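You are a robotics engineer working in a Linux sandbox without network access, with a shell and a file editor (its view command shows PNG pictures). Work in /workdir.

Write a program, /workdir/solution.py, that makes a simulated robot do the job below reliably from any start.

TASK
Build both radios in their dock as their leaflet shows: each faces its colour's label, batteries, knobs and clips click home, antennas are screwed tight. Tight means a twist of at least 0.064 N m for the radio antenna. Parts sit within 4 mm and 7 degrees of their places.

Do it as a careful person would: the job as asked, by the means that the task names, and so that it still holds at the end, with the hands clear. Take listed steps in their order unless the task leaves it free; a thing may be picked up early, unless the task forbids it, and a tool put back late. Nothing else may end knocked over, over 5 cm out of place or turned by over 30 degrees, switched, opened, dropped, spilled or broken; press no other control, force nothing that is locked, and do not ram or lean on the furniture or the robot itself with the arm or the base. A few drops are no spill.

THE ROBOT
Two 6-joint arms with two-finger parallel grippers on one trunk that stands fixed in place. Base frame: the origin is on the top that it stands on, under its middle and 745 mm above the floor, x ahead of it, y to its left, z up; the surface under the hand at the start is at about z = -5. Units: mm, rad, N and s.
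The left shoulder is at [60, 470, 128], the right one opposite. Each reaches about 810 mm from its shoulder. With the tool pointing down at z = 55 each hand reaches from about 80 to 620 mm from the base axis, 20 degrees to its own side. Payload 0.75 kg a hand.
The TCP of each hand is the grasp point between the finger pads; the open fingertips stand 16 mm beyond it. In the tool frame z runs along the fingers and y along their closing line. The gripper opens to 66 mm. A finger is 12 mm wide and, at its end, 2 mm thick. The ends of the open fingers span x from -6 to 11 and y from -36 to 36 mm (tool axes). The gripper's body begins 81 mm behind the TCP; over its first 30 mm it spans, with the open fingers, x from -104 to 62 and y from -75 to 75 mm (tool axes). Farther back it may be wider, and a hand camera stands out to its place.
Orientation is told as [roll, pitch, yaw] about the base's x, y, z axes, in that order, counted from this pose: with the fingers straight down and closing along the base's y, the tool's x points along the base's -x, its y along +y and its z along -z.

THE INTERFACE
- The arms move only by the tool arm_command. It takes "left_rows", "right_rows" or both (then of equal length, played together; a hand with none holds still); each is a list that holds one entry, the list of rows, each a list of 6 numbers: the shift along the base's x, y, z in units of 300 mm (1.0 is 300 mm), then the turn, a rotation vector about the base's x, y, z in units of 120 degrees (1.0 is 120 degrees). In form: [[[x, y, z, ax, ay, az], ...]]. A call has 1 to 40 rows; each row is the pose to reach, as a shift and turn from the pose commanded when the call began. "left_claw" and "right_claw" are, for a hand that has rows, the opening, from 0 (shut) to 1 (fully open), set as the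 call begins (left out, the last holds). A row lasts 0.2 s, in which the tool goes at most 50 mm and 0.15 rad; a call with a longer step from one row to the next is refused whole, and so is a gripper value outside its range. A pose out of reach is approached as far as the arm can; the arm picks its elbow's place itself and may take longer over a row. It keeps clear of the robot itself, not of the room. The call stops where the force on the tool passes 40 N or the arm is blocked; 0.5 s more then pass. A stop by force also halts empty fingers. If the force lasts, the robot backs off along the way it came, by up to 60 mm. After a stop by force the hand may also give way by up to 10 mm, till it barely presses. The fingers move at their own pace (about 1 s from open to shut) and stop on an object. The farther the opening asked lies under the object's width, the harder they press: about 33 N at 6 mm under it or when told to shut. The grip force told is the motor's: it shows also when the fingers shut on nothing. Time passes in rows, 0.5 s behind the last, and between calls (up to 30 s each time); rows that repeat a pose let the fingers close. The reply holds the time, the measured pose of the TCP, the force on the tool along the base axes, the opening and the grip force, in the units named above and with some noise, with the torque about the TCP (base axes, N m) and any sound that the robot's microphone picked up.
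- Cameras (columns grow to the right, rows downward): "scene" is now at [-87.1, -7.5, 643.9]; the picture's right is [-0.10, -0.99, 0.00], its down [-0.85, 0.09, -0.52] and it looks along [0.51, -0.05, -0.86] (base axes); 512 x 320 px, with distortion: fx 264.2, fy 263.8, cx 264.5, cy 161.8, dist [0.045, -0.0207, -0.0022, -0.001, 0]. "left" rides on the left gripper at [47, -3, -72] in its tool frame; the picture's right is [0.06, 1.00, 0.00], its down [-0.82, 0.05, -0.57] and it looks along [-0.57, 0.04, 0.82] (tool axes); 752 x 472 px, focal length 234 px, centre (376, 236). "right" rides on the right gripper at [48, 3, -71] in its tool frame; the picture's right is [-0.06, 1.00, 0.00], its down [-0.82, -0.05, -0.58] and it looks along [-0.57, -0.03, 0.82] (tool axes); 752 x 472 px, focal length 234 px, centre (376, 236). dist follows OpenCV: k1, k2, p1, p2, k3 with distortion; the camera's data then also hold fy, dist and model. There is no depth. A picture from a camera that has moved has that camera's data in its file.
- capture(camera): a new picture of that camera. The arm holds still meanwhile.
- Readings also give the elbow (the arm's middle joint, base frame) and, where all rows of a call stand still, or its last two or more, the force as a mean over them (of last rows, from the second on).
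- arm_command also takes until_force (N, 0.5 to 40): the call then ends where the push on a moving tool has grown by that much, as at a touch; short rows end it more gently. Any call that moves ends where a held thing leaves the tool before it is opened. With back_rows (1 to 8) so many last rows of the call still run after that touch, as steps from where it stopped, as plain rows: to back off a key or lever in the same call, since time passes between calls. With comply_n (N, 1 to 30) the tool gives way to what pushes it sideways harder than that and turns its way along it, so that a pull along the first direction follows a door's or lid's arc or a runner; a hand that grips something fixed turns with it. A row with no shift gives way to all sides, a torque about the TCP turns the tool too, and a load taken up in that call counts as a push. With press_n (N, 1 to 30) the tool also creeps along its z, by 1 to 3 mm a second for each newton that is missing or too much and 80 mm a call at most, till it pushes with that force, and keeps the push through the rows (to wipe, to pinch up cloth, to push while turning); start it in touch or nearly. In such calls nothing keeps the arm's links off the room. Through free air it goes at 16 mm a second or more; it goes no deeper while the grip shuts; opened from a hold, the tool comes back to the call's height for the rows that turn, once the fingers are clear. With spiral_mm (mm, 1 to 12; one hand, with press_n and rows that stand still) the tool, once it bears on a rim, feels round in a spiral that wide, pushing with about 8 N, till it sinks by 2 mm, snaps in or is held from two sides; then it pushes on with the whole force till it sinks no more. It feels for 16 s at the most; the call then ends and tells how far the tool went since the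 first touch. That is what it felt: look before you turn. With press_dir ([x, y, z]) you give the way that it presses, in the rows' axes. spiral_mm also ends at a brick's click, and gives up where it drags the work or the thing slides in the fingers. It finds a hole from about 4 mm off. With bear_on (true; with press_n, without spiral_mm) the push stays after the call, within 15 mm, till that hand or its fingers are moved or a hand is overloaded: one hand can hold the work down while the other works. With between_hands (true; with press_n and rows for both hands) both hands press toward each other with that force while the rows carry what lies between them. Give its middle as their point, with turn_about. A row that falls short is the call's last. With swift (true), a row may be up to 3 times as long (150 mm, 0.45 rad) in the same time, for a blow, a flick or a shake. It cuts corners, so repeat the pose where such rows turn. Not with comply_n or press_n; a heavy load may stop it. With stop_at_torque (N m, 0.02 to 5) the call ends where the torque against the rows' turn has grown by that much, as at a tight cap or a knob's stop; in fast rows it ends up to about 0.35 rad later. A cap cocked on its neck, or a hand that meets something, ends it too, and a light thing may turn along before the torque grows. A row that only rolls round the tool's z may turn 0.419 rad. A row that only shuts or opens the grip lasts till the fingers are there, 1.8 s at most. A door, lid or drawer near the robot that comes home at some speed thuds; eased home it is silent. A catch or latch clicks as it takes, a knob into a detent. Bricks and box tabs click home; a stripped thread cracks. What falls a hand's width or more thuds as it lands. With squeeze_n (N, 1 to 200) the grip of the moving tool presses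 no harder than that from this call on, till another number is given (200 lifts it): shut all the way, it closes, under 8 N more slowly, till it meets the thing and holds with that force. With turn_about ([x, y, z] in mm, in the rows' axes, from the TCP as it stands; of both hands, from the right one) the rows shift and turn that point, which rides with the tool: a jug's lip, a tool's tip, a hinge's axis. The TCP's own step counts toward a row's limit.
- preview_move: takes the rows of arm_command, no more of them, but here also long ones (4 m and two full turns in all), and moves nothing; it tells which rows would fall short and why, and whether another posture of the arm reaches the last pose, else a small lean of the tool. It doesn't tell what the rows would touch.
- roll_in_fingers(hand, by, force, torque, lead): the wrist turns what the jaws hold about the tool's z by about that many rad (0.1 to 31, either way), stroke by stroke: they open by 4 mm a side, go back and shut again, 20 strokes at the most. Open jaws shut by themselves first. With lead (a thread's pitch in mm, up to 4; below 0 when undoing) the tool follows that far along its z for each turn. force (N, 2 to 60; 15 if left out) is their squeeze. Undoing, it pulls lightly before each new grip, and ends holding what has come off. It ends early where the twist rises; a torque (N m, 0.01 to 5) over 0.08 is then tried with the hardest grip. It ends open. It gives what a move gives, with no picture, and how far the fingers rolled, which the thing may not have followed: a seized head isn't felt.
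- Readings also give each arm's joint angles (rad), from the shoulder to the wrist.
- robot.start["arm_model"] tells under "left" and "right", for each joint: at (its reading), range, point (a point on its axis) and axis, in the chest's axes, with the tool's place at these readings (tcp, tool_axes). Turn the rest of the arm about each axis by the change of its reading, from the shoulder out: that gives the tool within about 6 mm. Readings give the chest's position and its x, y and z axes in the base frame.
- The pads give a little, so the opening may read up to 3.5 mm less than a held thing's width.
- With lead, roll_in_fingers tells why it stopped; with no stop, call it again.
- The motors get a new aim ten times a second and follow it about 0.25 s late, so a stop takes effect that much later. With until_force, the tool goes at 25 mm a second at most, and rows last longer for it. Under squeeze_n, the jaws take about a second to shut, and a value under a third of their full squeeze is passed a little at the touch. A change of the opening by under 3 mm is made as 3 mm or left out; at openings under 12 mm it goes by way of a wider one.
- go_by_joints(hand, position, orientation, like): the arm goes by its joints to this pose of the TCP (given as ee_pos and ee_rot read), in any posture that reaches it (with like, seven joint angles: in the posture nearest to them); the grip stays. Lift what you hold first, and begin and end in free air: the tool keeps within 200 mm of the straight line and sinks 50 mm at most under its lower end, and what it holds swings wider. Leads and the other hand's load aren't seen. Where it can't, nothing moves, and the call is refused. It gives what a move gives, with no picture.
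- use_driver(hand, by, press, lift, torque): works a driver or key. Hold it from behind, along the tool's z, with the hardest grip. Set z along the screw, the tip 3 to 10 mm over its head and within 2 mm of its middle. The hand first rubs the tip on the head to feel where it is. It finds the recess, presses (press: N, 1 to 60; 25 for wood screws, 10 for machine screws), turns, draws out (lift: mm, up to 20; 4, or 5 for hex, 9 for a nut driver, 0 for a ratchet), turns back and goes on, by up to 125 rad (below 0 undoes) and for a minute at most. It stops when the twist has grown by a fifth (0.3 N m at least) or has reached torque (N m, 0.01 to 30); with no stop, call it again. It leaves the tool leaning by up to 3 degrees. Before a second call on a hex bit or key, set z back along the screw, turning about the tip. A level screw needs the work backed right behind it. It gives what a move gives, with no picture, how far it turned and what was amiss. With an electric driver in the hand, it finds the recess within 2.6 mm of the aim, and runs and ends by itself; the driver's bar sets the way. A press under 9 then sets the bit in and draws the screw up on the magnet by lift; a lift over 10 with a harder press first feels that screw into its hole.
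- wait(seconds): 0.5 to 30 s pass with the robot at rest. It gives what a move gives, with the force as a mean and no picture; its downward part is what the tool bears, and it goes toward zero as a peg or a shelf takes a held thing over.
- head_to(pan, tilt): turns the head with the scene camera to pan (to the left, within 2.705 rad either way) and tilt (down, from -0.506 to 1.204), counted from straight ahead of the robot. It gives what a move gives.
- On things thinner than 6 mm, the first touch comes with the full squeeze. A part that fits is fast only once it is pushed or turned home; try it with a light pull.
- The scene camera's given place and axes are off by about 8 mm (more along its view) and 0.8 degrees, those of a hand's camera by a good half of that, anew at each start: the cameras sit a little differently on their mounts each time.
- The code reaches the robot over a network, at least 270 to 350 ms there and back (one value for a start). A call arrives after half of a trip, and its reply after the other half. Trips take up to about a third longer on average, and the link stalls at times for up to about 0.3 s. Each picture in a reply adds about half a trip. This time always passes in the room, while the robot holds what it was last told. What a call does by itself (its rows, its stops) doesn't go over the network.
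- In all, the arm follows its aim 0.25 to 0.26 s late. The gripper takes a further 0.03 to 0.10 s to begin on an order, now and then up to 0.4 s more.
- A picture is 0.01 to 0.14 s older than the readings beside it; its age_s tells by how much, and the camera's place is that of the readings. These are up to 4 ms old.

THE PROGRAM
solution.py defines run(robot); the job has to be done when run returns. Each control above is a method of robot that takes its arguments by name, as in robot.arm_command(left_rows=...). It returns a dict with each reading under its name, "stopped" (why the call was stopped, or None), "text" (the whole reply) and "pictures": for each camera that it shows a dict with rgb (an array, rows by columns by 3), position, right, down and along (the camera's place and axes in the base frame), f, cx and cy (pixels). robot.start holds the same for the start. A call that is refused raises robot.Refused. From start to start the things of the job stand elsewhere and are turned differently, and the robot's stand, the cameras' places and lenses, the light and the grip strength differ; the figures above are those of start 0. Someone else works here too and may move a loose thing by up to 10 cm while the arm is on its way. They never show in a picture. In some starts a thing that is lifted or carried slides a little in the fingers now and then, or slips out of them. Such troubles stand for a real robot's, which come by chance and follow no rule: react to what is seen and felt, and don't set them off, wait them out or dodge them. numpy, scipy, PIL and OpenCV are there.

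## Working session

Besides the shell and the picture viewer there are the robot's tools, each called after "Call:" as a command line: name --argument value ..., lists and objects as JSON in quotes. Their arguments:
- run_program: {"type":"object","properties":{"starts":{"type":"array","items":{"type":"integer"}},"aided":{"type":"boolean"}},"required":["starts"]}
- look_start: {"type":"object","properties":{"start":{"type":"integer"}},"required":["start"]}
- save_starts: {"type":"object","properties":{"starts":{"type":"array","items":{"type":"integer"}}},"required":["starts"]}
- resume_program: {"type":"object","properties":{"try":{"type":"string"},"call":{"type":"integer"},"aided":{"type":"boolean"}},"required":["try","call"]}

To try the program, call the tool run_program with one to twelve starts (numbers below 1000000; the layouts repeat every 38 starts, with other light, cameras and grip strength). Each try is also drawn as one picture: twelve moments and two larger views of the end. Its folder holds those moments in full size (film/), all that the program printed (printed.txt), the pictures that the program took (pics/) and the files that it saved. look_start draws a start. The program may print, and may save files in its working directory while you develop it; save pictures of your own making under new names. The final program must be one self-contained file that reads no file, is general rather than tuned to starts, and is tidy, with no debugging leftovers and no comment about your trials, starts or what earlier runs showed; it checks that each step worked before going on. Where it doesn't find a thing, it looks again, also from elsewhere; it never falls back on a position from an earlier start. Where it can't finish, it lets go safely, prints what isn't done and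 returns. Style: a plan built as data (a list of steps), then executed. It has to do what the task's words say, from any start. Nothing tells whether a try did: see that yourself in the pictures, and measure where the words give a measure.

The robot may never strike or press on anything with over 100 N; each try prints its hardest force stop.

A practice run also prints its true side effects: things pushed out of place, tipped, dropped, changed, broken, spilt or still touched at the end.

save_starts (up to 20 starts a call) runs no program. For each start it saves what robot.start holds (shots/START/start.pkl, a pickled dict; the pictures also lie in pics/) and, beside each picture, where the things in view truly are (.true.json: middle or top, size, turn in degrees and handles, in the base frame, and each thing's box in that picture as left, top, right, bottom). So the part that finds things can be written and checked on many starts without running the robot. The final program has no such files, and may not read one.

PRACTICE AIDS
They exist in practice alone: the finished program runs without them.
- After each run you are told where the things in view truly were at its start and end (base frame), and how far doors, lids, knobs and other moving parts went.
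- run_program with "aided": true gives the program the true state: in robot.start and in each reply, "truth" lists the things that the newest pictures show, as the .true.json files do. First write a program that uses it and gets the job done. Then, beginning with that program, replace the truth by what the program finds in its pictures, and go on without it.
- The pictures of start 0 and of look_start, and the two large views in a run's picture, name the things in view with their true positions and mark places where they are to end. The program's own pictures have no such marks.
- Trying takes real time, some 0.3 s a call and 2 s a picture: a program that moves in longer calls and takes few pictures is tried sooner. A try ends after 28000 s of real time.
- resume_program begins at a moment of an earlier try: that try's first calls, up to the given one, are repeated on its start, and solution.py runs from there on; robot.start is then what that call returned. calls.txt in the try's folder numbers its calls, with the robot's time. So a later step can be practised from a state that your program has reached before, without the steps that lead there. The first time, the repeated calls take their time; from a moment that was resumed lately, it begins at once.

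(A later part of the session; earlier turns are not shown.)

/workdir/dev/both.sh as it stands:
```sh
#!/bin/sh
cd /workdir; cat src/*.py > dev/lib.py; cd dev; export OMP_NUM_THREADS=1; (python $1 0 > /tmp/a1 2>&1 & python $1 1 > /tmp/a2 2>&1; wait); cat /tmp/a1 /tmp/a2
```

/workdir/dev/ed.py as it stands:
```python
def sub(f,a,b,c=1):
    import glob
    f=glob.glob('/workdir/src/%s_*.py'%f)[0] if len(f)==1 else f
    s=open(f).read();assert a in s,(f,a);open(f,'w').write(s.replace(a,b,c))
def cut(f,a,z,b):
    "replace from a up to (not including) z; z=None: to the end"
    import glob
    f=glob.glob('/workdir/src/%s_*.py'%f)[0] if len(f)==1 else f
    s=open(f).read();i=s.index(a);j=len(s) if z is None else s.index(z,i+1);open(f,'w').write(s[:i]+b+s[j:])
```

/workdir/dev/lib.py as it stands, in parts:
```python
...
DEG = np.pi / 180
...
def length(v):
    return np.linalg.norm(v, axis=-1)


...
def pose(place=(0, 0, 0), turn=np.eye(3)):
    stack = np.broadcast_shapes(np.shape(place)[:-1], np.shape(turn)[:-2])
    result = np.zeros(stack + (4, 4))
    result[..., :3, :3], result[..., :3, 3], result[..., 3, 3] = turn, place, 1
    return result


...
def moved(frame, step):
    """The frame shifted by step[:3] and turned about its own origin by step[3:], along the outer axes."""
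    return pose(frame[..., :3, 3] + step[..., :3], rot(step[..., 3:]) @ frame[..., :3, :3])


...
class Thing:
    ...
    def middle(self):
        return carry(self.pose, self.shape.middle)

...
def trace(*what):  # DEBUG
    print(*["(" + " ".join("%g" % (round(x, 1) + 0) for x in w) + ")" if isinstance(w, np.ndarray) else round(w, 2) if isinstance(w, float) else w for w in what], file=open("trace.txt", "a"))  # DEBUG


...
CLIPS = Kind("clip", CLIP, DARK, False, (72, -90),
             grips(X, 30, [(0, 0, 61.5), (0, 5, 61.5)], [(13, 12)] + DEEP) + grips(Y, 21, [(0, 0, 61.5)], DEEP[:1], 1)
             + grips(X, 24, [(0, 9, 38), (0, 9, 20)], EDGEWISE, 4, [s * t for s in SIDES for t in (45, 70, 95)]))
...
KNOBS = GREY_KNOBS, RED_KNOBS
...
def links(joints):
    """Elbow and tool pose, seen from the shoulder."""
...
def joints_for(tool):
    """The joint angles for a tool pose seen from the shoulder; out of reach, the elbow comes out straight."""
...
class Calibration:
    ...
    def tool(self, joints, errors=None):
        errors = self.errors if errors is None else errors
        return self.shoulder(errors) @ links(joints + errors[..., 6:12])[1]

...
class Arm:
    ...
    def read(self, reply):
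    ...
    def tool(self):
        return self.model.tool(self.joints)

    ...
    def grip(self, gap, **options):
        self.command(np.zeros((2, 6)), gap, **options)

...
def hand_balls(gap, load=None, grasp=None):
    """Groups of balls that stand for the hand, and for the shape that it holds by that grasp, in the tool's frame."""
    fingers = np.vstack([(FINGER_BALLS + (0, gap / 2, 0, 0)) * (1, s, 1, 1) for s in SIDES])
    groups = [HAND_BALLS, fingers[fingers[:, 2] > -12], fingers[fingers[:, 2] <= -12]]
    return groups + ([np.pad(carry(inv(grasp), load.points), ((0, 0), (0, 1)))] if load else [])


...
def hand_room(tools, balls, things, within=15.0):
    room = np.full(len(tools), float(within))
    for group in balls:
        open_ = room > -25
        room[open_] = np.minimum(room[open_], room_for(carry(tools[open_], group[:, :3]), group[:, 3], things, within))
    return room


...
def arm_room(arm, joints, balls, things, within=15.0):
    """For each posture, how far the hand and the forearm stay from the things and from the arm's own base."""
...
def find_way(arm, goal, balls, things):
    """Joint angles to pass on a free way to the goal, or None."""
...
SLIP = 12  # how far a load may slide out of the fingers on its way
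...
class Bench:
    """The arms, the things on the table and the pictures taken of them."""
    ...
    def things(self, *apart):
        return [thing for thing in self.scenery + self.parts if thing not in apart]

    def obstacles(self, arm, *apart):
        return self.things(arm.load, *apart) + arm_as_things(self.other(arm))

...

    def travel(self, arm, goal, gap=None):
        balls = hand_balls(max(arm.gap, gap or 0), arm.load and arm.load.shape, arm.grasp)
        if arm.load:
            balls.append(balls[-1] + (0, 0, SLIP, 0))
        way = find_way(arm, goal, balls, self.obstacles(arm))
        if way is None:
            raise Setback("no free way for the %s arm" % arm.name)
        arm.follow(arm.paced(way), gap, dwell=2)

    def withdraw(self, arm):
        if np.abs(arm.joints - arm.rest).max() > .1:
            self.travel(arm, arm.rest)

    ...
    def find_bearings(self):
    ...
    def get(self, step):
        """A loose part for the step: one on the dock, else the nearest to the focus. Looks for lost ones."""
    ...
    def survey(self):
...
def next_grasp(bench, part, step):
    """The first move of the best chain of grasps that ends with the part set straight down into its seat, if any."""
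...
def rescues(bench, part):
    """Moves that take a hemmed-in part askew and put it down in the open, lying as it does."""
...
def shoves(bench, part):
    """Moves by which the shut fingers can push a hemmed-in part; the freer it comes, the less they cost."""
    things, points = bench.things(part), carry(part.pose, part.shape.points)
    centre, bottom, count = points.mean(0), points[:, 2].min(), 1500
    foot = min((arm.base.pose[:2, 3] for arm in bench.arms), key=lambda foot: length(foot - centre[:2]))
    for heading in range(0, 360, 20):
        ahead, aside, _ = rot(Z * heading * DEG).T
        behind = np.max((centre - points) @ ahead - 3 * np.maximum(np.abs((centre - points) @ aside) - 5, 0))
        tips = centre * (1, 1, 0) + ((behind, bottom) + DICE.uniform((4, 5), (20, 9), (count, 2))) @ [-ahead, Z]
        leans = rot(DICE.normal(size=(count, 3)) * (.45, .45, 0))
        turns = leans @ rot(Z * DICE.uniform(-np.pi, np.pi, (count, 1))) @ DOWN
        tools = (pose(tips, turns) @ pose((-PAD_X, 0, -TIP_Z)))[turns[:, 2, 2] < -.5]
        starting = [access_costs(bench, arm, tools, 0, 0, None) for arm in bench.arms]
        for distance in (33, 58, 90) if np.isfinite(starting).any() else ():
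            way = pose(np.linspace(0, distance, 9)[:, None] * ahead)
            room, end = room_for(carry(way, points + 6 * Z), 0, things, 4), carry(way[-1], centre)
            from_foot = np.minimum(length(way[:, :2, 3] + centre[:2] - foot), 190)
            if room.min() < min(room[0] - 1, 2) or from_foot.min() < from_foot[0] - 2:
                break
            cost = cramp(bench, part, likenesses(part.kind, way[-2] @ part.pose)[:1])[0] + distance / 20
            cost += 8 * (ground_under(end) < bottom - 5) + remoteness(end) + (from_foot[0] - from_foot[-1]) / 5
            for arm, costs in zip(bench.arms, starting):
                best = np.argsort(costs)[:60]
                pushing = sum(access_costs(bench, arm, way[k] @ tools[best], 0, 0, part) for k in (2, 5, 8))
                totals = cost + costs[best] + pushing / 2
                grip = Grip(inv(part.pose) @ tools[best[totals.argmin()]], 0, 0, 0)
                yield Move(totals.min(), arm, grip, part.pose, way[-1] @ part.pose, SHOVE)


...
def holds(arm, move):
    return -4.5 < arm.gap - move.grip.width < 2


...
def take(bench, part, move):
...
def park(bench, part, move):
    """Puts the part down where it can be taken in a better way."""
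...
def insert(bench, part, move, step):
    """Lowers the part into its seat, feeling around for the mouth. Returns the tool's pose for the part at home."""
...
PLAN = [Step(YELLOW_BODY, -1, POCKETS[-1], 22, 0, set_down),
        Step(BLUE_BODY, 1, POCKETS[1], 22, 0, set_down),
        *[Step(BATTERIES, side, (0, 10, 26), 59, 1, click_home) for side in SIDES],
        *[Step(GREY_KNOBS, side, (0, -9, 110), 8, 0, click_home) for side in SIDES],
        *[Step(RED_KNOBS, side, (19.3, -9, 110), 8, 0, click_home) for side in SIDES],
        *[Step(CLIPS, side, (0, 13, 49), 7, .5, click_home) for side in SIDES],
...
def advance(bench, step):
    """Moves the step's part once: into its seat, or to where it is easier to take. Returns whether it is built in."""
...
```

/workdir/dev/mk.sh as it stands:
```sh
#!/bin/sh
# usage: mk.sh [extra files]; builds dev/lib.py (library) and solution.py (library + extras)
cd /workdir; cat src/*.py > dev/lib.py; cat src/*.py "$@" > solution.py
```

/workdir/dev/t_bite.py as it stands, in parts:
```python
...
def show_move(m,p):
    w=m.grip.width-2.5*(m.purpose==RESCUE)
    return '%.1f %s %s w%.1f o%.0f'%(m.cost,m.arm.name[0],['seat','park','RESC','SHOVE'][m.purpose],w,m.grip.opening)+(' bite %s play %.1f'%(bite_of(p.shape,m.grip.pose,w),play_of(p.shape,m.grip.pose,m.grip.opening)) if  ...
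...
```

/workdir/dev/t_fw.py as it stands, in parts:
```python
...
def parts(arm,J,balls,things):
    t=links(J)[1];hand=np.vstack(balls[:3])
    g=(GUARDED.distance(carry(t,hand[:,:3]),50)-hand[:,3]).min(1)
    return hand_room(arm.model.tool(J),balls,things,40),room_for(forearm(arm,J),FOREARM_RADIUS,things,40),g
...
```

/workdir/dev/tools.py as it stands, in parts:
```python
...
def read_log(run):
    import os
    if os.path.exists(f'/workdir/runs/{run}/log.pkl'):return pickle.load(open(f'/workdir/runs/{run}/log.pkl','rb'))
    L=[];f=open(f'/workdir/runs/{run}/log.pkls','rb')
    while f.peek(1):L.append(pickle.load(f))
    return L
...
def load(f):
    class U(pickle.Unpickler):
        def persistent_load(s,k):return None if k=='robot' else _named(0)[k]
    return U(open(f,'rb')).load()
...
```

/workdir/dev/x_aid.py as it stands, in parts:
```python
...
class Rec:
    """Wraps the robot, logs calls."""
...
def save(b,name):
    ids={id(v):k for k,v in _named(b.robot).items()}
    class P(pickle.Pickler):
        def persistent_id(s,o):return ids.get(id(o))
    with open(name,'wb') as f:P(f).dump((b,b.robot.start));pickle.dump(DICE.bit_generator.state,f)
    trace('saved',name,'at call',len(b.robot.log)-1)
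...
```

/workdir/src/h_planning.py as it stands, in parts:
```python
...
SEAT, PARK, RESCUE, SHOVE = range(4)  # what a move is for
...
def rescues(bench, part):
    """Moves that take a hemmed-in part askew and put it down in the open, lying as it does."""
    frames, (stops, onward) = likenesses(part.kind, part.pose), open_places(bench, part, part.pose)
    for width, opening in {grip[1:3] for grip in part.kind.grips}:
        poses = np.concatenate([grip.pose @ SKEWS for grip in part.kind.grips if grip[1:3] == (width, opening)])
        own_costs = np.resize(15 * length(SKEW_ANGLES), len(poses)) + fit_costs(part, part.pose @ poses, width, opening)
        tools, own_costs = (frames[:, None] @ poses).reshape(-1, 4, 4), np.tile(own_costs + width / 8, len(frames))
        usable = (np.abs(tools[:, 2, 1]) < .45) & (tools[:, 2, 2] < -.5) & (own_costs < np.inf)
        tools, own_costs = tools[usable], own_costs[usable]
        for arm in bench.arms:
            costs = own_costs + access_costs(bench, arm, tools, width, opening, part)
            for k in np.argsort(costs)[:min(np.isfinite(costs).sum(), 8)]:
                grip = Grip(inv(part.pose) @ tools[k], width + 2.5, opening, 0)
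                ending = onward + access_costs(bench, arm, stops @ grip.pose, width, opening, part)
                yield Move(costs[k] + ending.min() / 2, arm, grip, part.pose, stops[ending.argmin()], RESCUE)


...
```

```bash
cd /workdir && cat src/d_arm.py; sed -n 60,100p dev/tools.py; cat dev/t_sk3.py
```

```text
# ---------------------------------------------------------------- an arm

UPPER_ARM, FOREARM, HAND = np.array([59.55, 0, 300]), 300.0, 199.7
EASY_SPAN = 584.0  # from shoulder to wrist
LOWEST = np.array([-3.0, -1.7, .47, -2.6, .3, -2.97])
HIGHEST = np.array([3.0, 1.17, 2.95, 2.6, 2.1, 2.97])
EASY_RANGE = (-2.9, -1.6, .7, -2.5, .35, -2.9), (2.9, 1.1, 2.9, 2.5, 1.78, 2.9)  # for the turning points of a way
SAG = np.array([0, -.017, -.007, 0, 0, 0])  # by how much a joint's aim has to lead it against gravity
FRICTION = np.array([.002, .010, .005, .0025, .003, .002])  # and against friction, either way
STIFFNESS = np.array([43, 265, 227, 10, 37, 10]) * 1000.0  # N mm per rad
DOWN = np.diag([-1.0, 1, -1])


def links(joints):
    """Elbow and tool pose, seen from the shoulder."""
    q = np.moveaxis(np.asarray(joints), -1, 0)[..., None]
    waist = rot(Z * q[0])
    elbow, forearm = waist @ rot(Y * q[1]) @ UPPER_ARM, waist @ rot(Y * (q[1] + q[2]))
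    hand = forearm @ rot(Z * q[3]) @ rot(Y * q[4]) @ rot(Z * q[5])
    return elbow, pose(elbow + forearm[..., 2] * FOREARM + hand[..., 2] * HAND, hand)


def joints_for(tool):
    """The joint angles for a tool pose seen from the shoulder; out of reach, the elbow comes out straight."""
    x, y, z = np.moveaxis(tool[..., :3, 3] - tool[..., :3, 2] * HAND, -1, 0)
    span, upper, crank = np.sqrt(x * x + y * y + z * z), length(UPPER_ARM), np.arctan2(UPPER_ARM[0], UPPER_ARM[2])
    waist = np.arctan2(y, x)
    lean = np.arctan2(np.hypot(x, y), z)
    lean -= np.arccos(np.clip((upper ** 2 + span ** 2 - FOREARM ** 2) / (2 * upper * span), -1, 1))
    bend = np.arccos(np.clip((span ** 2 - upper ** 2 - FOREARM ** 2) / (2 * upper * FOREARM), -1, 1))
    m = (rot(Z * waist[..., None]) @ rot(Y * (lean + bend)[..., None])).swapaxes(-1, -2) @ tool[..., :3, :3]
    return np.stack([waist, lean - crank, bend + crank, np.arctan2(m[..., 1, 2], m[..., 0, 2]),
                     np.arccos(np.clip(m[..., 2, 2], -1, 1)), np.arctan2(m[..., 2, 1], -m[..., 2, 0])], -1)


def within_limits(joints):
    bracket_free = (joints[..., 4] < 1.8) | (np.abs(joints[..., 5]) < 2.1)
    return ((joints > LOWEST) & (joints < HIGHEST)).all(-1) & bracket_free


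class Calibration:
    """Learns from the hand's pictures where the shoulder, the joints' zeros and the camera truly are."""

    LOOSE = np.r_[[12] * 3, [1.2 * DEG] * 3, np.array([.1, 1, 1, 4, 2, 2]) * DEG, [4] * 3, [.7 * DEG] * 3]
    NOISE = doubt(.35, .08)

    def __init__(self, shoulder, mount):
        self.nominal = shoulder, mount
        self.errors, self.spread = np.zeros(18), np.diag(self.LOOSE ** 2)
        self.sightings, self.finger_sighting = [], None

    def shoulder(self, errors=None):
        return moved(self.nominal[0], (self.errors if errors is None else errors)[..., :6])

    def mount(self, errors=None):
        return moved(self.nominal[1], (self.errors if errors is None else errors)[..., 12:])

    def tool(self, joints, errors=None):
        errors = self.errors if errors is None else errors
        return self.shoulder(errors) @ links(joints + errors[..., 6:12])[1]

    def elbow(self, joints):
        return carry(self.shoulder(), links(joints + self.errors[6:12])[0])

    def camera(self, joints, errors=None):
        return self.tool(joints, errors) @ self.mount(errors)

    def joints(self, tool):
        return joints_for(inv(self.shoulder()) @ tool) - self.errors[6:12]

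    def slopes(self, model):
        """How a pose that depends on the errors changes with each of them (... x 6 x 18)."""
        trials = self.errors + np.diag(self.LOOSE) * 1e-3
        here = model(self.errors)
        steps = change(here, model(trials.reshape((18,) + (1,) * (here.ndim - 2) + (18,))))
        return np.moveaxis(steps, 0, -1) / (self.LOOSE * 1e-3)

    def camera_doubt(self, joints):
        slopes = self.slopes(lambda errors: self.camera(joints, errors))
        return slopes @ self.spread @ slopes.T + self.NOISE

    def add(self, joints, camera, system):
        """Takes in that the camera was found at that pose, with the normal equations that held it there."""
        self.sightings.append((joints, camera, np.linalg.solve(np.eye(6) + system[:, :6] @ self.NOISE, system)))
        self.solve()

    def add_fingers(self, mount, system):
        self.finger_sighting = mount, np.linalg.solve(np.eye(6) + system[:, :6] @ doubt(.15, .03), system)
        self.solve()

    def solve(self):
        joints, cameras, systems = (np.array(column) for column in zip(*self.sightings))
        terms = [(lambda errors: self.camera(joints, errors), cameras, systems)]
        if self.finger_sighting:
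            mount, system = self.finger_sighting
            terms.append((lambda errors: self.mount(errors) @ np.eye(4)[None], mount[None], system[None]))
        for robust in (0, 1, 1):
            matrix, vector = np.diag(self.LOOSE ** -2.0), -self.errors / self.LOOSE ** 2
            for model, found, system in terms:
                miss, slopes = change(found, model(self.errors))[..., None], self.slopes(model)
                strain = system[..., :6] @ miss
                trusted = slopes.swapaxes(1, 2) / (1 + robust * (miss * strain).sum(1) / 20)[..., None]
                matrix += (trusted @ system[..., :6] @ slopes).sum(0)
                vector += (trusted @ (system[..., 6:] - strain)).sum(0)[:, 0]
            self.spread = np.linalg.inv(matrix)
            self.errors = self.errors + self.spread @ vector


class Arm:
    """One arm: its readings, its moves in the dock's frame and its camera."""

    def __init__(self, robot, side):
        self.robot, self.side, self.name = robot, side, "left" if side < 0 else "right"
        self.shoulder = pose((60, -470 * side, 128))
        self.snaps = self.pops = 0  # heard as parts click home, and as they come loose again
        self.read(robot.start)
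        self.lead = np.clip(0, SAG - FRICTION, SAG + FRICTION)  # of each joint's aim over the joint
        self.mount = inv(self.shoulder @ links(self.joints)[1]) @ camera_pose(robot.start["pictures"][self.name])
        self.rest = joints_for(pose((210, 0, 170), DOWN))
        self.model = self.base = self.load = self.grasp = None

    def read(self, reply):
        turn = Rotation.from_euler("xyz", reply[self.name + "_ee_rot"]).as_matrix() @ DOWN
        self.joints = joints_for(inv(self.shoulder) @ pose(reply[self.name + "_ee_pos"], turn))
        self.gap, self.force = reply[self.name + "_finger_gap"], np.array(reply[self.name + "_wrist_force"])
        self.twist = -turn[:, 2] @ reply[self.name + "_moment"]
        heard = str(reply.get("heard"))
        self.snaps, self.pops = self.snaps + heard.count("snap"), self.pops + heard.count("pop")
        return reply

    @property
    def clicks(self):
        return self.snaps - self.pops

    @property
    def tool(self):
        return self.model.tool(self.joints)

    def eased(self, tool):
        """The tool pose, leaned toward the shoulder about its fingertips where the arm would else be stretched."""
        outward = tool[..., :3, 3] - self.model.shoulder()[:3, 3]
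        lean = np.clip((length(outward - tool[..., :3, 2] * HAND) - EASY_SPAN) / (.85 * HAND), 0, .4)
        step = np.concatenate([0 * outward, unit(np.cross(outward, Z)) * lean[..., None]], -1)
        return moved(tool @ pose(PINCH), step) @ pose(-PINCH)

    def command(self, rows, gap=None, **options):
        """Plays the rows; returns why they were stopped, or None."""
        if gap is not None:
            options[self.name + "_claw"] = float(np.clip(gap / OPEN, 0, 1))
        try:
            return self.read(self.robot.arm_command(**{self.name + "_rows": [rows.tolist()]}, **options))["stopped"]
        except self.robot.Refused as refusal:
            raise Setback(str(refusal)) from refusal

    def follow(self, path, gap=None, dwell=1, push=None):
        """Goes through these joint angles, one a row, aiming ahead of each joint by what it trails.

        A move that is to end in touch has a push: so many newtons are to bear straight down at its end.
        """
        steps = np.diff([self.joints, *path], axis=0)
        aims = path + SAG + FRICTION * np.sign(steps) * (np.abs(steps) > 5e-4)
        if push:
            levers = (links(path[-1])[1][2, 3] - links(path[-1] + 1e-3 * np.eye(6))[1][:, 2, 3]) / 1e-3
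            aims += np.linspace(.5, 1, len(aims) + 1)[1:, None] * push * levers / STIFFNESS
        jump = change(links(self.joints + self.lead)[1], links(aims[0])[1])
        extra_rows = int(max(length(jump[:3]) / 47, length(jump[3:]) / .14))
        ramp = np.linspace(self.joints + self.lead, aims[0], extra_rows + 2)
        aims = np.vstack([ramp[1:-1], aims] + [aims[-1]] * dwell)
        for batch in (aims[k:k + 40] for k in range(0, max(len(aims) - 1, 1), 39)):
            rows = change(links(self.joints + self.lead)[1], links(batch)[1]) / np.repeat([300, 120 * DEG], 3)
            stopped = self.command(rows, gap)
            self.lead = np.clip(0 if stopped else batch[-1] - self.joints, SAG - FRICTION, SAG + FRICTION)
            if stopped and push is None:
                raise Setback("the %s arm was %s" % (self.name, stopped))
            if stopped:
                return
        sliding = np.abs(steps[-2:].sum(0)) > 2 * FRICTION + .005
        self.lead = np.where(sliding, aims[-1] - path[-1], self.lead) if push is None else aims[-1] - self.joints

    def paced(self, corners, speed=34.0):
        """Rows along straight pieces between joint angles, gathering and losing speed gently."""
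        corners = [self.joints, *corners]
        fine = np.vstack([np.linspace(a, b, 40) for a, b in zip(corners, corners[1:])])
        steps = change(links(fine[:-1])[1], links(fine[1:])[1])
        joint_steps = np.abs(np.diff(fine, axis=0)).max(1)
        cost = np.max([length(steps[:, :3]) / speed, length(steps[:, 3:]) / .115, joint_steps / .16], 0)
        way = np.r_[0, np.cumsum(cost + 1e-9)]
        count = int(way[-1] + 1.9)
        pace = np.minimum(1, .55 * np.minimum(np.arange(count) + 1, count - np.arange(count)))
        marks = np.cumsum(pace) / pace.sum() * way[-1]
        return np.stack([np.interp(marks, way, column) for column in fine.T], 1)

    def line(self, goal, start=None):
        """Joint angles along the straight line of the tool to a pose."""
        start = self.tool if start is None else start
        step = change(start, goal)
        count = int(max(length(step[:3]) / 8, length(step[3:]) / .08)) + 1
        return self.model.joints(moved(start, np.linspace(0, 1, count + 1)[1:, None] * step))

    def slide(self, goal, speed=12.0, **options):
        return self.follow(self.paced(self.line(goal), speed), **options)

    def trim(self, goal, point, within=.7, height=1.5):
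        """Brings a point of the tool to where the goal has it; the outer joints, which stick least, do the last bit."""
        target, outer = carry(goal, point), np.eye(6)[2:5]
        for _ in range(6):
            miss = target - carry(self.tool, point)
            if length(miss[:2]) > 3.5 or length(change(self.tool, goal)[3:]) > 1.5 * DEG:
                self.slide(goal)
            elif length(miss[:2]) > within or abs(miss[2]) > height:
                slopes = (carry(self.model.tool(self.joints + 1e-3 * outer), [point])[:, 0] - target + miss) / 1e-3
                used = slice(0 if abs(miss[2]) > .7 * height or abs(goal[2, 2]) < .9 else 1, 3)
                weight = np.array([1, 1, .5])
                step = np.linalg.lstsq((slopes[used] * weight).T, miss * weight, rcond=.1)[0] @ outer[used]
                self.follow([self.joints + .8 * step])
            else:
                break
        _ > 3 and trace("trim", _, target - carry(self.tool, point), change(self.tool, goal)[3:] / DEG)  # DEBUG

    def roll(self, angle, pace, **options):
        """Turns the hand about its own axis, by so many rad a row."""
        axis, count = links(self.joints + self.lead)[1][:3, 2], int(abs(angle) / pace) + 1
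        turns = rotvec(rot(np.minimum(np.arange(1, count + 3) / count, 1)[:, None] * angle * axis))
        return self.command(np.c_[0 * turns, turns / (120 * DEG)], **options)

    def grip(self, gap, **options):
        self.command(np.zeros((2, 6)), gap, **options)

    def capture(self):
        """A view from the hand's camera at the pose that the calibration expects."""
        picture = self.robot.capture(camera=self.name)["pictures"][self.name]
        view = View(picture, self.model.camera(self.joints))
        view.blind = view.cover(fingers_at(self.tool, self.gap), 4 if self.model.finger_sighting else 14)
        view.arm, view.joints = self, self.joints  # DEBUG
        return view
    b.parts=[Part(KN[t['name']],true_pose(t,D)) for t in T if t['name'] in KN]
    return b
def _named(robot):
    d={k:v for k,v in lib.__dict__.items() if isinstance(v,(Shape,Thing,Kind))};d.update({'STAND%d'%i:t for i,t in enumerate(STANDS)});return d
def cached(run):
    import os
    f='/tmp/bench_%s.pkl'%run
    if not os.path.exists(f):
        b=rebuild(run);ids={id(v):k for k,v in _named(0).items()};b.robot.next=None
        for v in b.views:v.blurred={}
        class P(pickle.Pickler):
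            def persistent_id(s,o):return ids.get(id(o))
        with open(f,'wb') as h:P(h).dump(b)
    class U(pickle.Unpickler):
        def persistent_load(s,k):return _named(0)[k]
    return U(open(f,'rb')).load()
RUNS=['012_start0','012_start5','021_start4']+['024_start%d'%s for s in (3,7,13,14,15,17,20,26,34,37)]
class Replay:
    class Refused(Exception):pass
    def __init__(s,run):s.L=read_log(run);s.start=s.L[0][2];s.i=0
    def __getattr__(s,n):
        def f(**kw):
            s.i+=1;assert s.L[s.i][0]==n,(s.i,n,s.L[s.i][0]);return s.L[s.i][2]
        return f
def _gs(v):return {k:x for k,x in v.__dict__.items() if k not in('tone','white')}|{'blurred':{}}
View.__getstate__=_gs
def dump(o,f):
    ids={id(v):k for k,v in _named(0).items()}
    class P(pickle.Pickler):
        def persistent_id(s,o):return 'robot' if isinstance(o,(Replay,)) else ids.get(id(o))
    with open(f,'wb') as h:P(h).dump(o)
def load(f):
    class U(pickle.Unpickler):
        def persistent_load(s,k):return None if k=='robot' else _named(0)[k]
    return U(open(f,'rb')).load()
lib.trace=lib.debug_view=lib.debug_guess=lib.debug_truth=lambda *a:0
from t_sk2 import *
for s in (5736,6876,6914,6990,7066,6904)[int(sys.argv[1])::2]:
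    b,p=state('059_start%d'%s);print(s,p.middle)
    for m in sorted(rescues(b,p),key=lambda m:m.cost)[:2]:print('     ',show_move(m,p),carry(m.grip.pose,(PAD_X,0,TIP_Z)).round(),'z',(p.pose@m.grip.pose)[:3,2],'y',m.grip.pose[:3,1])
    for k in range(2):print('     ',[show_move(m,p).replace('SHOVE w0.0 o0 ','') for m in sorted(shoves(b,p),key=lambda m:m.cost)[:3]])
```

```bash
cd /workdir && cat dev/t_sk2.py | head -20; cat > dev/t_60.py <<'E'
from tools import *
run='060_start7066'
L=read_log(run);b,_=load('/workdir/runs/%s/state0.pkl'%run);a=b.arms[1]
a.read(L[80][2]);print(a.tool[:3,3],a.gap)
for t in b.things():
    r=[hand_room(a.tool[None],hand_balls(g),[t],30)[0] for g in (0,20,40,66)]
    if min(r)<20:print(t.pose[:3,3],t.shape.low,t.shape.high,np.round(r,1))
E
cd dev && python t_60.py
```

```text
from t_bite import *
from t_mkb import R2
def setskew(A):
    lib.SKEW_ANGLES=np.array(A)*DEG;lib.SKEWS=pose(PINCH,rot(lib.SKEW_ANGLES))@pose(-PINCH)
SETS={'old':[(x,0,z) for x in (0,-12,12,-24,24) for z in (0,-18,18)],
      'fine':[(x,0,z) for x in range(-24,25,6) for z in (0,-6,6,-12,12,-18,18)],
      'finer':[(x,y,z) for x in range(-24,25,6) for y in (0,-8,8) for z in (0,-6,6,-12,12,-18,18)]}
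def state(run):
    b,st=load(f'/workdir/runs/{run}/state0.pkl');b.robot=b.arms[0].robot=b.arms[1].robot=R2(st)
    b.parts=[p for p in b.parts if p.kind in (CLIPS,ANTENNAS)]+[Part(YELLOW_BODY,pose(POCKETS[-1])),Part(BLUE_BODY,pose(POCKETS[1]))]
    return b,max([p for p in b.parts if p.kind is CLIPS],key=lambda p:abs(p.middle[0]))
if __name__=='__main__':
  for s in (6914,6952,6866,6904)[int(sys.argv[1])::2]:
    b,p=state('058_start%d'%s);print(s,p.middle)
    for n,A in SETS.items():
        setskew(A);t=time.time();ms=sorted(rescues(b,p),key=lambda m:m.cost)[:3]
        print('  ',n,'%.0fs'%(time.time()-t))
        for m in ms:print('       ',show_move(m,p),carry(m.grip.pose,(PAD_X,0,TIP_Z)).round(),'z',(p.pose@m.grip.pose)[:3,2],'y',m.grip.pose[:3,1])
    for k in range(3):print('   ',[show_move(m,p) for m in sorted(shoves(b,p),key=lambda m:m.cost)[:2]])
[363.6  -64.58  69.07] 0.0
[325. -30.   0.] [-12.  -8.   0.] [12.  8. 62.] [22.4 19.3 19.2 20.5]
```

```bash
cd /workdir && cat >> dev/t_60.py <<'E'
print(L[81][2]['text'][-600:]);print({k:v for k,v in L[81][1].items() if 'rows' not in k})
rows=np.array(L[81][1]['right_rows'][0])*np.repeat([300,120*DEG],3)
T=moved(links(a.joints)[1],rows);J=joints_for(T)
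for j in J:print(a.model.tool(j)[:3,3],j,arm_room(a,j[None],hand_balls(66),b.things(),40))
for i in (79,80,81):print(i,[(t['name'][:9],t['centre'],t['yaw']) for t in L[i][2]['truth']])
E
cd dev && python t_60.py
```

```text
[363.6  -64.58  69.07] 0.0
[325. -30.   0.] [-12.  -8.   0.] [12.  8. 62.] [22.4 19.3 19.2 20.5]
0.476, 0.0, 1.772, 0.005, 1.833, 0.014]
left_elbow: [-24.9, 471.0, 422.0]
right_ee_pos: [195.2, -343.6, 121.8]
right_ee_rot: [0.129, -0.148, 0.14]
right_wrist_force: [-0.8, 0.9, -2.0]
right_mean force: [0.3, 1.15, -1.68]
right_moment: [-0.17, 0.07, 0.03]
right_finger_gap: 66.1
right_finger_force: 0.0
right_joint angles: [0.723, -0.681, 0.0, 2.524, 0.031, 1.105, 0.56]
right_elbow: [-47.0, -564.1, 399.0]
right joints allow a turn about the tool's z of: [2.443, -3.491]
chest position: [-0.1, 0.1, 128.0]
chest axes: [[1.0, 0.0, 0.0], [0.0, 1.0, 0.0], [0.0, 0.0, 1.0]]
head pan, tilt: [0.173, 1.105]
{'right_claw': 1.0}
[363.57 -62.71  69.2 ] [ 1.55 -0.37  2.53 -0.23  1.27 -1.49] [-8.15]
[362.87 -60.27  70.13] [ 1.52 -0.38  2.53 -0.22  1.27 -1.42] [-9.06]
[362.18 -57.78  71.12] [ 1.48 -0.4   2.53 -0.21  1.26 -1.34] [-6.37]
[361.49 -55.22  72.15] [ 1.45 -0.41  2.53 -0.2   1.25 -1.27] [-3.87]
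[360.83 -52.6   73.24] [ 1.42 -0.42  2.53 -0.19  1.25 -1.19] [-4.29]
[360.18 -49.91  74.39] [ 1.38 -0.43  2.53 -0.18  1.24 -1.12] [-4.54]
[359.56 -47.15  75.59] [ 1.35 -0.44  2.53 -0.17  1.23 -1.04] [-5.93]
[358.96 -44.32  76.84] [ 1.31 -0.46  2.53 -0.15  1.23 -0.97] [-2.83]
[358.4  -41.42  78.15] [ 1.28 -0.47  2.53 -0.14  1.22 -0.9 ] [2.2]
[357.89 -38.44  79.51] [ 1.25 -0.48  2.53 -0.13  1.21 -0.82] [8.02]
[357.42 -35.39  80.93] [ 1.21 -0.49  2.53 -0.12  1.2  -0.75] [13.02]
[357.   -32.27  82.41] [ 1.18 -0.51  2.53 -0.11  1.2  -0.67] [19.68]
[356.64 -29.07  83.94] [ 1.15 -0.52  2.53 -0.1   1.19 -0.6 ] [24.53]
[356.34 -25.8   85.52] [ 1.11 -0.53  2.53 -0.09  1.18 -0.52] [30.86]
[356.11 -22.46  87.17] [ 1.08 -0.54  2.53 -0.08  1.18 -0.45] [30.13]
[355.95 -19.05  88.87] [ 1.05 -0.56  2.53 -0.06  1.17 -0.37] [25.68]
[355.88 -15.56  90.63] [ 1.02 -0.57  2.53 -0.05  1.16 -0.3 ] [21.61]
[355.89 -12.01  92.44] [ 0.98 -0.58  2.53 -0.04  1.15 -0.22] [18.53]
[356.    -8.39  94.31] [ 0.95 -0.6   2.53 -0.03  1.15 -0.15] [17.28]
[356.2   -4.71  96.24] [ 0.92 -0.61  2.53 -0.02  1.14 -0.07] [18.02]
[356.5   -0.97  98.23] [ 0.89 -0.62  2.53 -0.01  1.13  0.01] [20.25]
[356.92   2.82 100.27] [ 0.85 -0.63  2.53  0.    1.12  0.08] [22.49]
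[357.45   6.67 102.37] [ 0.82 -0.65  2.53  0.01  1.11  0.16] [24.75]
[358.1   10.57 104.53] [ 0.79 -0.66  2.54  0.02  1.11  0.24] [27.67]
[358.87  14.51 106.74] [ 0.76 -0.67  2.54  0.03  1.1   0.32] [31.96]
[359.77  18.49 109.02] [ 0.73 -0.68  2.54  0.04  1.09  0.39] [37.47]
[360.81  22.5  111.35] [ 0.7  -0.7   2.54  0.05  1.08  0.47] [40.]
[361.44  24.72 112.65] [ 0.68 -0.7   2.54  0.06  1.08  0.52] [40.]
[361.44  24.72 112.65] [ 0.68 -0.7   2.54  0.06  1.08  0.52] [40.]
[361.44  24.72 112.65] [ 0.68 -0.7   2.54  0.06  1.08  0.52] [40.]
79 [('yellow ra', [213.0, 212.0, 69.0], -37.0), ('blue radi', [109.0, -173.0, 69.0], -125.0), ('battery p', [252.0, 292.0, 18.0], -147.0), ('grey chan', [175.0, 121.0, 17.0], -63.0), ('red volum', [352.0, 72.0, 18.0], 132.0), ('belt clip', [289.0, 194.0, 13.0], -8.0), ('radio ant', [373.0, 337.0, 52.0], -101.0), ('battery p', [273.0, -210.0, 18.0], -119.0), ('grey chan', [204.0, -238.0, 17.0], 61.0), ('red volum', [346.0, -58.0, 18.0], -102.0), ('belt clip', [167.0, -358.0, 13.0], -99.0), ('radio ant', [247.0, -341.0, 52.0], -101.0), ('radio lea', [484.0, -300.0, 132.0], -101.0), ('twin radi', [241.0, 11.0, 31.0], -101.0), ('white par', [251.0, 9.0, 36.0], -101.0)]
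80 [('yellow ra', [213.0, 212.0, 69.0], -37.0), ('blue radi', [109.0, -173.0, 69.0], -125.0), ('battery p', [252.0, 292.0, 18.0], -147.0), ('grey chan', [175.0, 121.0, 17.0], -63.0), ('red volum', [352.0, 72.0, 18.0], 132.0), ('belt clip', [289.0, 194.0, 13.0], -8.0), ('radio ant', [373.0, 337.0, 52.0], -101.0), ('battery p', [273.0, -210.0, 18.0], -119.0), ('grey chan', [204.0, -238.0, 17.0], 61.0), ('red volum', [346.0, -58.0, 18.0], -102.0), ('belt clip', [167.0, -358.0, 13.0], -99.0), ('radio ant', [247.0, -341.0, 52.0], -101.0), ('radio lea', [484.0, -300.0, 132.0], -101.0), ('twin radi', [241.0, 11.0, 31.0], -101.0), ('white par', [251.0, 9.0, 36.0], -101.0)]
81 [('yellow ra', [218.0, 209.0, 69.0], -36.0), ('blue radi', [123.0, -178.0, 69.0], -124.0), ('battery p', [255.0, 290.0, 18.0], -146.0), ('grey chan', [182.0, 118.0, 17.0], -59.0), ('red volum', [360.0, 73.0, 18.0], 133.0), ('belt clip', [294.0, 193.0, 13.0], -6.0), ('radio ant', [374.0, 338.0, 52.0], -99.0), ('battery p', [288.0, -212.0, 18.0], -117.0), ('grey chan', [220.0, -241.0, 17.0], 66.0), ('red volum', [357.0, -57.0, 18.0], -101.0), ('belt clip', [186.0, -362.0, 13.0], -97.0), ('radio ant', [265.0, -343.0, 52.0], -99.0), ('radio lea', [484.0, -300.0, 132.0], -101.0), ('twin radi', [251.0, 8.0, 31.0], -99.0), ('white par', [260.0, 7.0, 36.0], -99.0)]
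```

```bash
cd /workdir && diff -rq src dev/src_055; python - <<'E'
import sys;sys.path.insert(0,'dev')
from ed import *
sub('g','''    def travel(self, arm, goal, gap=None):
        balls = hand_balls(max(arm.gap, gap or 0), arm.load and arm.load.shape, arm.grasp)
        if arm.load:
            balls.append(balls[-1] + (0, 0, SLIP, 0))
        way = find_way(arm, goal, balls, self.obstacles(arm))
''','''    def travel(self, arm, goal, gap=None):
        """Goes to these joint angles by a free way; if an end is narrow, the fingers stay close all the way."""
        balls, things = hand_balls(max(arm.gap, gap or 0), arm.load and arm.load.shape, arm.grasp), self.obstacles(arm)
        if gap is not None and arm_room(arm, np.array([arm.joints, goal]), balls, things).min() < 10:
            arm.grip(min(gap, arm.gap))
            self.travel(arm, goal)
            return arm.grip(gap)
        if arm.load:
            balls.append(balls[-1] + (0, 0, SLIP, 0))
        way = find_way(arm, goal, balls, things)
''')
sub('h','''    centre, bottom, count = points.mean(0), points[:, 2].min(), 1500
''','''    bottom, count = points[:, 2].min(), 1500
    upper = points[points[:, 2] > bottom + 7]  # what the fingertips do not pass over
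    centre = upper.mean(0)
''')
sub('h','''np.max((centre - points) @ ahead - 3 * np.maximum(np.abs((centre - points) @ aside) - 5, 0))''','''np.max((centre - upper) @ ahead - 3 * np.maximum(np.abs((centre - upper) @ aside) - 5, 0))''')
E
sed -n 60,137p src/b_shapes.py; time sh dev/both.sh t_bite.py;  sh dev/both.sh t_sk3.py
```

```text
Files src/b_shapes.py and dev/src_055/b_shapes.py differ
Files src/e_room.py and dev/src_055/e_room.py differ
Files src/h_planning.py and dev/src_055/h_planning.py differ
Files src/i_skills.py and dev/src_055/i_skills.py differ
# ---------------------------------------------------------------- kinds of parts and ways to hold them

PAD_X, TIP_Z = 3.5, 16.0  # the middle of the pads and the fingers' ends, in the tool's frame
PINCH = np.array([PAD_X, 0, 12])
STAND_OFF, LIFT = 50.0, 45.0  # how far the tool comes along its fingers to a part, and how far it leaves upward
TILTS = [0, 180] + [s * t for s in SIDES for t in (15, 30, 38, 45, 52, 60, 75, 90, 105, 120, 135, 150)]
Grip = namedtuple("Grip", "pose width opening cost")


def backed(tool, by):
    return tool @ pose(-Z * by)


def lifted(tool, by):
    return pose(Z * by) @ tool


class Kind:
    """A kind of part; its rests are the tilts about x, in degrees, at which it can be put down."""

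    def __init__(self, name, shape, ink, is_round, rests, choice):
        self.name, self.shape, self.ink, self.round, self.rests = name, shape, ink, is_round, rests
        self.footprint = np.prod(sorted(shape.high - shape.low)[:2])
        self.grips = [grip for grip in choice if self.room(grip.pose, grip.width + 6) > 2
                      and self.room(backed(grip.pose, STAND_OFF), grip.opening) > 8]

    def room(self, tool, gap):
        """How far the fingers stay from the part itself."""
        return min(Thing(self.shape).distance(carry(f.pose, f.shape.points)).min() for f in fingers_at(tool, gap))


def grips(across, width, points, fits, cost=0.0, tilts=TILTS, way=-Z):
    """Tool poses in a part's frame that pinch it at these points, coming this way or tilted away from it.

    Each fit tells how far the fingertips pass the point, and how much wider than the part they open.
    """
    found = []
    for (k, point), tilt, (n, (depth, play)), s in itertools.product(enumerate(points), tilts, enumerate(fits), SIDES):
        along = rot(across * tilt * DEG) @ way
        turn = np.stack([np.cross(s * across, along), s * across, along], 1)
        tool = pose(point - turn @ (PAD_X, 0, TIP_Z - depth), turn)
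        found.append(Grip(tool, width, min(width + play, OPEN), cost + .5 * k + 1.5 * n))
    return found


DEEP, SHALLOW = [(7, 12), (3, 12), (2, 6)], [(6, 12), (3, 12), (.5, 12), (.5, 6)]
EDGEWISE = [(3, 12), (4.5, 6), (3, 6)]
BODY_GRIPS = [
    *grips(Y, 22, [(0, -9, 94), (0, -9, 60), (0, -9, 103)], [(18, 12), (7, 12)]),
    *grips(X, 56, [(0, -9, 97), (0, -7, 50), (0, 0, 16)], [(6, 12)], 1),
    *grips(Y, 22, [(-18, -9, 97)], [(7, 12)], 1, (-45, -60, -75, -90)),
    *grips(Y, 22, [(18, -9, 97)], [(7, 12)], 1, (45, 60, 75, 90))]
YELLOW_BODY = Kind("yellow body", body_shape(YELLOW), YELLOW, False, (0, 90, -96), BODY_GRIPS)
BLUE_BODY = Kind("blue body", body_shape(BLUE), BLUE, False, (0, 90, -96), BODY_GRIPS)
BATTERIES = Kind("battery", BATTERY, DARK, False, (0, 90, -90),
                 grips(X, 48, [(0, 0, 66), (0, 0, 39), (0, 0, 10)], DEEP) + grips(Y, 16, [(0, 0, 64)], DEEP[:1], 1)
                 + grips(X, 48, [(0, 3.5, 72), (0, 5.5, 72)], DEEP[:2], 0, [0]))
CLIPS = Kind("clip", CLIP, DARK, False, (72, -90),
             grips(X, 30, [(0, 0, 61.5), (0, 5, 61.5)], [(13, 12)] + DEEP) + grips(Y, 21, [(0, 0, 61.5)], DEEP[:1], 1)
             + grips(X, 24, [(0, 9, 38), (0, 9, 20)], EDGEWISE, 4, [s * t for s in SIDES for t in (45, 70, 95)]))
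GREY_KNOBS = Kind("grey knob", GREY_KNOB, GREY, True, (0, 90, -90),
                  grips(X, 14.8, [(0, 0, 11), (0, 0, 15)], SHALLOW) + grips(Z, 22, [(0, 0, 11)], SHALLOW, 1, [0], -Y))
RED_KNOBS = Kind("red knob", RED_KNOB, RED, True, (0, 90, -90),
                 grips(X, 14.2, [(0, 0, 10)], SHALLOW) + grips(Z, 17, [(0, 0, 8.5)], SHALLOW, 1, [0], -Y))
ANTENNAS = Kind("antenna", ANTENNA, DARK, True, (0, 90, -90), grips(X, 15, [(0, 0, 38)], SHALLOW))
KNOBS = GREY_KNOBS, RED_KNOBS


class Part(Thing):
    """A thing to be built in, with the views that show it where it is now."""

    def __init__(self, kind, frame, views=()):
        super().__init__(kind.shape, frame)
        self.kind, self.views, self.doubtful = kind, list(views), False

    def flip(self, axis):
        self.pose = self.pose @ pose(self.shape.middle, rot(axis * np.pi)) @ pose(-self.shape.middle)
        return self
16 battery [-38.  83.   8.] 16.4 l SHOVE w0.0 o0 by [-90.   0.] 5s
16 clip [-281.   99.    3.] 23.4 l RESC w30.0 o42 bite [ 5.5 13.5] play 3.7 | 13.2 l SHOVE w0.0 o0 by [-55.  20.] 5s
18 battery [-370.   26.    8.] 22.2 l RESC w48.0 o54 bite [ 7.5 12. ] play 2.4 6s
18 red knob [-406.  -64.   -4.] 24.4 l RESC w14.2 o26 bite [6.5 6.5] play 4.3 | 28.1 l SHOVE w0.0 o0 by [ 16. -89.] 11s
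20 battery [75. 88.  8.] 22.6 r RESC w48.0 o60 bite [11.5 11.5] play 3.6 | 14.4 r SHOVE w0.0 o0 by [58.  0.] 5s
26 battery [-32. -96.   8.] 16.1 r SHOVE w0.0 o0 by [-58.   0.] 4s
26 clip [-347.   24.    4.] 15.8 l RESC w24.0 o36 bite [5. 4.] play 4.4 | 17.4 l SHOVE w0.0 o0 by [ 85. -31.] 9s
34 battery [  15. -104.    9.] 23.9 l RESC w48.0 o60 bite [ 8.5 13. ] play 3.5 | 23.3 l SHOVE w0.0 o0 by [-90.   0.] 5s
34 red knob [403. 118.  -2.] 15.3 r park w14.2 o26 bite [5.5 5.5] play 6.1 | 13.8 r RESC w17.0 o29 bite [6.5 8. ] play 5.5 | 33.6 r SHOVE w0.0 o0 by [44. 37.] 8s
36 clip [379. -24.   4.] 27.8 r SHOVE w0.0 o0 by [-45. -78.] 9s
13 battery [41. 94.  8.] 23.9 l RESC w48.0 o60 bite [10. 12.] play 4.1 | 20.9 r SHOVE w0.0 o0 by [25. 21.] 5s
17 battery [346. -69.   8.] 18.1 r RESC w48.0 o60 bite [10.5 11. ] play 5.2 | 10.6 r SHOVE w0.0 o0 by [-44. -37.] 7s
29 battery [ 74. -92.   9.] 27.7 r RESC w48.0 o60 bite [11.5 10.5] play 2.3 | 39.6 l SHOVE w0.0 o0 by [31. 11.] 5s
5736 [378.42 -24.34   4.09]
      inf r RESC w24.0 o36 bite [5.5 3. ] play 2.3 [ 1.  6. 20.] z [ 0.16 -0.14 -0.98] y [0.93 0.11 0.35]
      ['47.7 r by [-6. 32.]', '49.8 r by [-16. -29.]', '58.0 r by [ 6. 32.]']
      ['47.5 r by [-6. 32.]', '50.2 r by [-16. -29.]', '58.6 r by [ 6. 32.]']
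6914 [378.62 -23.71   3.71]
      ['47.0 r by [-6. 32.]', '59.2 r by [16. 29.]', '61.4 r by [ 6. 32.]']
      ['47.8 r by [-6. 32.]', '57.8 r by [ 6. 32.]', '59.4 r by [16. 29.]']
7066 [378.51 -23.99   3.6 ]
      inf r RESC w24.0 o36 bite [3.5 5. ] play 2.2 [ 1.  6. 19.] z [ 0.2  -0.01 -0.98] y [-0.93 -0.09 -0.36]
      ['25.9 r by [-45. -78.]', '27.8 r by [-16.  29.]', '33.0 r by [-29. -50.]']
      ['27.5 r by [-16.  29.]', '41.1 r by [-6. 32.]', '56.8 r by [ 6. 32.]']
6876 [377.99 -24.26   3.9 ]
      38.0 r RESC w30.0 o42 bite [12.5  6. ] play 2.0 [ 2.  3. 59.] z [ 0.46  0.47 -0.75] y [0.91 0.31 0.28]
      inf r RESC w24.0 o36 bite [3.5 5. ] play 2.2 [ 1.  6. 19.] z [ 0.2  -0.02 -0.98] y [-0.93 -0.09 -0.36]
      ['42.5 r by [-16.  29.]', '47.6 r by [16. 89.]', '48.5 r by [-6. 32.]']
      ['41.9 r by [-16.  29.]', '47.7 r by [-6. 32.]', '48.3 r by [16. 89.]']
6990 [378.38 -24.35   3.72]
      inf r RESC w24.0 o36 bite [3.5 5. ] play 2.2 [ 1.  6. 19.] z [ 0.21 -0.01 -0.98] y [-0.93 -0.09 -0.36]
      ['44.1 r by [-29. -50.]', '46.6 r by [-6. 32.]', '51.8 r by [-16. -29.]']
      ['47.3 r by [-6. 32.]', '57.7 r by [ 6. 32.]', '59.5 r by [16. 29.]']
6904 [-348.15   24.59    4.12]
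      15.5 l RESC w24.0 o36 bite [4.5 4. ] play 5.3 [ 0.  6. 38.] z [-0.23  0.11 -0.97] y [0.99 0.   0.1 ]
      15.8 l RESC w24.0 o36 bite [4.5 4. ] play 4.2 [ 0.  6. 38.] z [-0.23  0.1  -0.97] y [0.98 0.   0.21]
      ['53.6 l by [-16.  29.]', 'inf l by [33.  0.]', 'inf r by [33.  0.]']
      ['58.5 l by [-16.  29.]', 'inf l by [33.  0.]', 'inf r by [33.  0.]']
real	1m22.725s
user	1m44.881s
sys	0m9.099s
```

```bash
cd /workdir && cat > dev/x_bite.py <<'E'
def run(robot):
    robot=Rec(robot)
    b=Bench(robot,[s.kind for s in PLAN]);b.find_bearings();b.survey();save(b,'state0.pkl')
    P=[p for p in b.parts if p.kind is CLIPS];p=max(P,key=lambda p:abs(p.middle[0]))
    for q in P:
        if q is not p:b.parts.remove(q);b.scenery.append(q);b.needed.remove(CLIPS)
    step=PLAN[8+int(p.middle[0]>0)];b.focus=p.middle
    for q in [q for q in b.parts if q.kind in KNOBS and length(q.middle-p.middle)<80]:
        m=min(rescues(b,q),key=lambda m:m.cost);m=m._replace(grip=m.grip._replace(width=m.grip.width-1.5));take(b,q,m);park(b,q,m)
    for k in range(6):
        try:
            part=b.get(step);moves=next_grasp(b,part,step)
            if moves and moves[0].cost<=16:print('FREE after',k,part.middle);break
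            advance(b,step)
        except Setback as s:
            print('Setback',s);trace('!!',str(s))
            if b.searches:break
    for a in b.arms:b.withdraw(a)
E
grep -n "gripped" runs/060_*/trace.txt | head; grep -h -B6 "gripped" runs/05[0-4]_*/trace.txt 2>/dev/null | grep -A6 "grey knob.*== \|== grey" | grep gripped | awk '{print $2}' | sort -n | uniq -c
```

```text
runs/060_start5736/trace.txt:17:  gripped 12.8 (-0.7 0 1.1 0.1 -0.1 0)
runs/060_start6876/trace.txt:17:  gripped 13.2 (0 0 -1 0 0 0)
runs/060_start6904/trace.txt:21:  gripped 22.7 (0.2 0 1.4 0.1 0.1 0)
runs/060_start6914/trace.txt:16:  gripped 13.0 (-0.5 0 -1.3 0.1 0.2 0)
runs/060_start6990/trace.txt:17:  gripped 13.3 (-0.5 0 -1.4 0.1 0.2 0)
runs/060_start7066/trace.txt:17:  gripped 13.0 (-0.1 0 0.5 0.2 0.2 0)
runs/060_start7066/trace.txt:29:  gripped 22.9 (0.5 0 0.1 -0.3 0.2 0)
      1 0.0
      1 12.8
      2 12.9
      3 13.0
      3 13.1
      3 13.2
     10 13.3
      3 13.4
      2 13.5
      2 13.7
      2 21.2
      1 21.4
```

```bash
cd /workdir && python - <<'E'
import sys;sys.path.insert(0,'dev')
from ed import *
sub('h','tools[k], width + 2.5, opening, 0)','tools[k], width, opening, 0)')
sub('i','return -4.5 < arm.gap - move.grip.width < 2','return -4.5 < arm.gap - move.grip.width < (4.5 if move.purpose == RESCUE else 2)')
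sub('/workdir/dev/x_bite.py','m=m._replace(grip=m.grip._replace(width=m.grip.width-1.5));','')
sub('/workdir/dev/t_bite.py','w=m.grip.width-2.5*(m.purpose==RESCUE)','w=m.grip.width')
E
grep -n "def travel" -A16 src/g_bench.py; grep -n "upper" src/h_planning.py; sh dev/mk.sh dev/x_aid.py dev/x_bite.py
```

```text
75:    def travel(self, arm, goal, gap=None):
76-        """Goes to these joint angles by a free way; if an end is narrow, the fingers stay close all the way."""
77-        balls, things = hand_balls(max(arm.gap, gap or 0), arm.load and arm.load.shape, arm.grasp), self.obstacles(arm)
78-        if gap is not None and arm_room(arm, np.array([arm.joints, goal]), balls, things).min() < 10:
79-            arm.grip(min(gap, arm.gap))
80-            self.travel(arm, goal)
81-            return arm.grip(gap)
82-        if arm.load:
83-            balls.append(balls[-1] + (0, 0, SLIP, 0))
84-        way = find_way(arm, goal, balls, things)
85-        if way is None:
86-            raise Setback("no free way for the %s arm" % arm.name)
87-        arm.follow(arm.paced(way), gap, dwell=2)
88-
89-    def withdraw(self, arm):
90-        if np.abs(arm.joints - arm.rest).max() > .1:
91-            self.travel(arm, arm.rest)
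158:    upper = points[points[:, 2] > bottom + 7]  # what the fingertips do not pass over
159:    centre = upper.mean(0)
163:        behind = np.max((centre - upper) @ ahead - 3 * np.maximum(np.abs((centre - upper) @ aside) - 5, 0))
```

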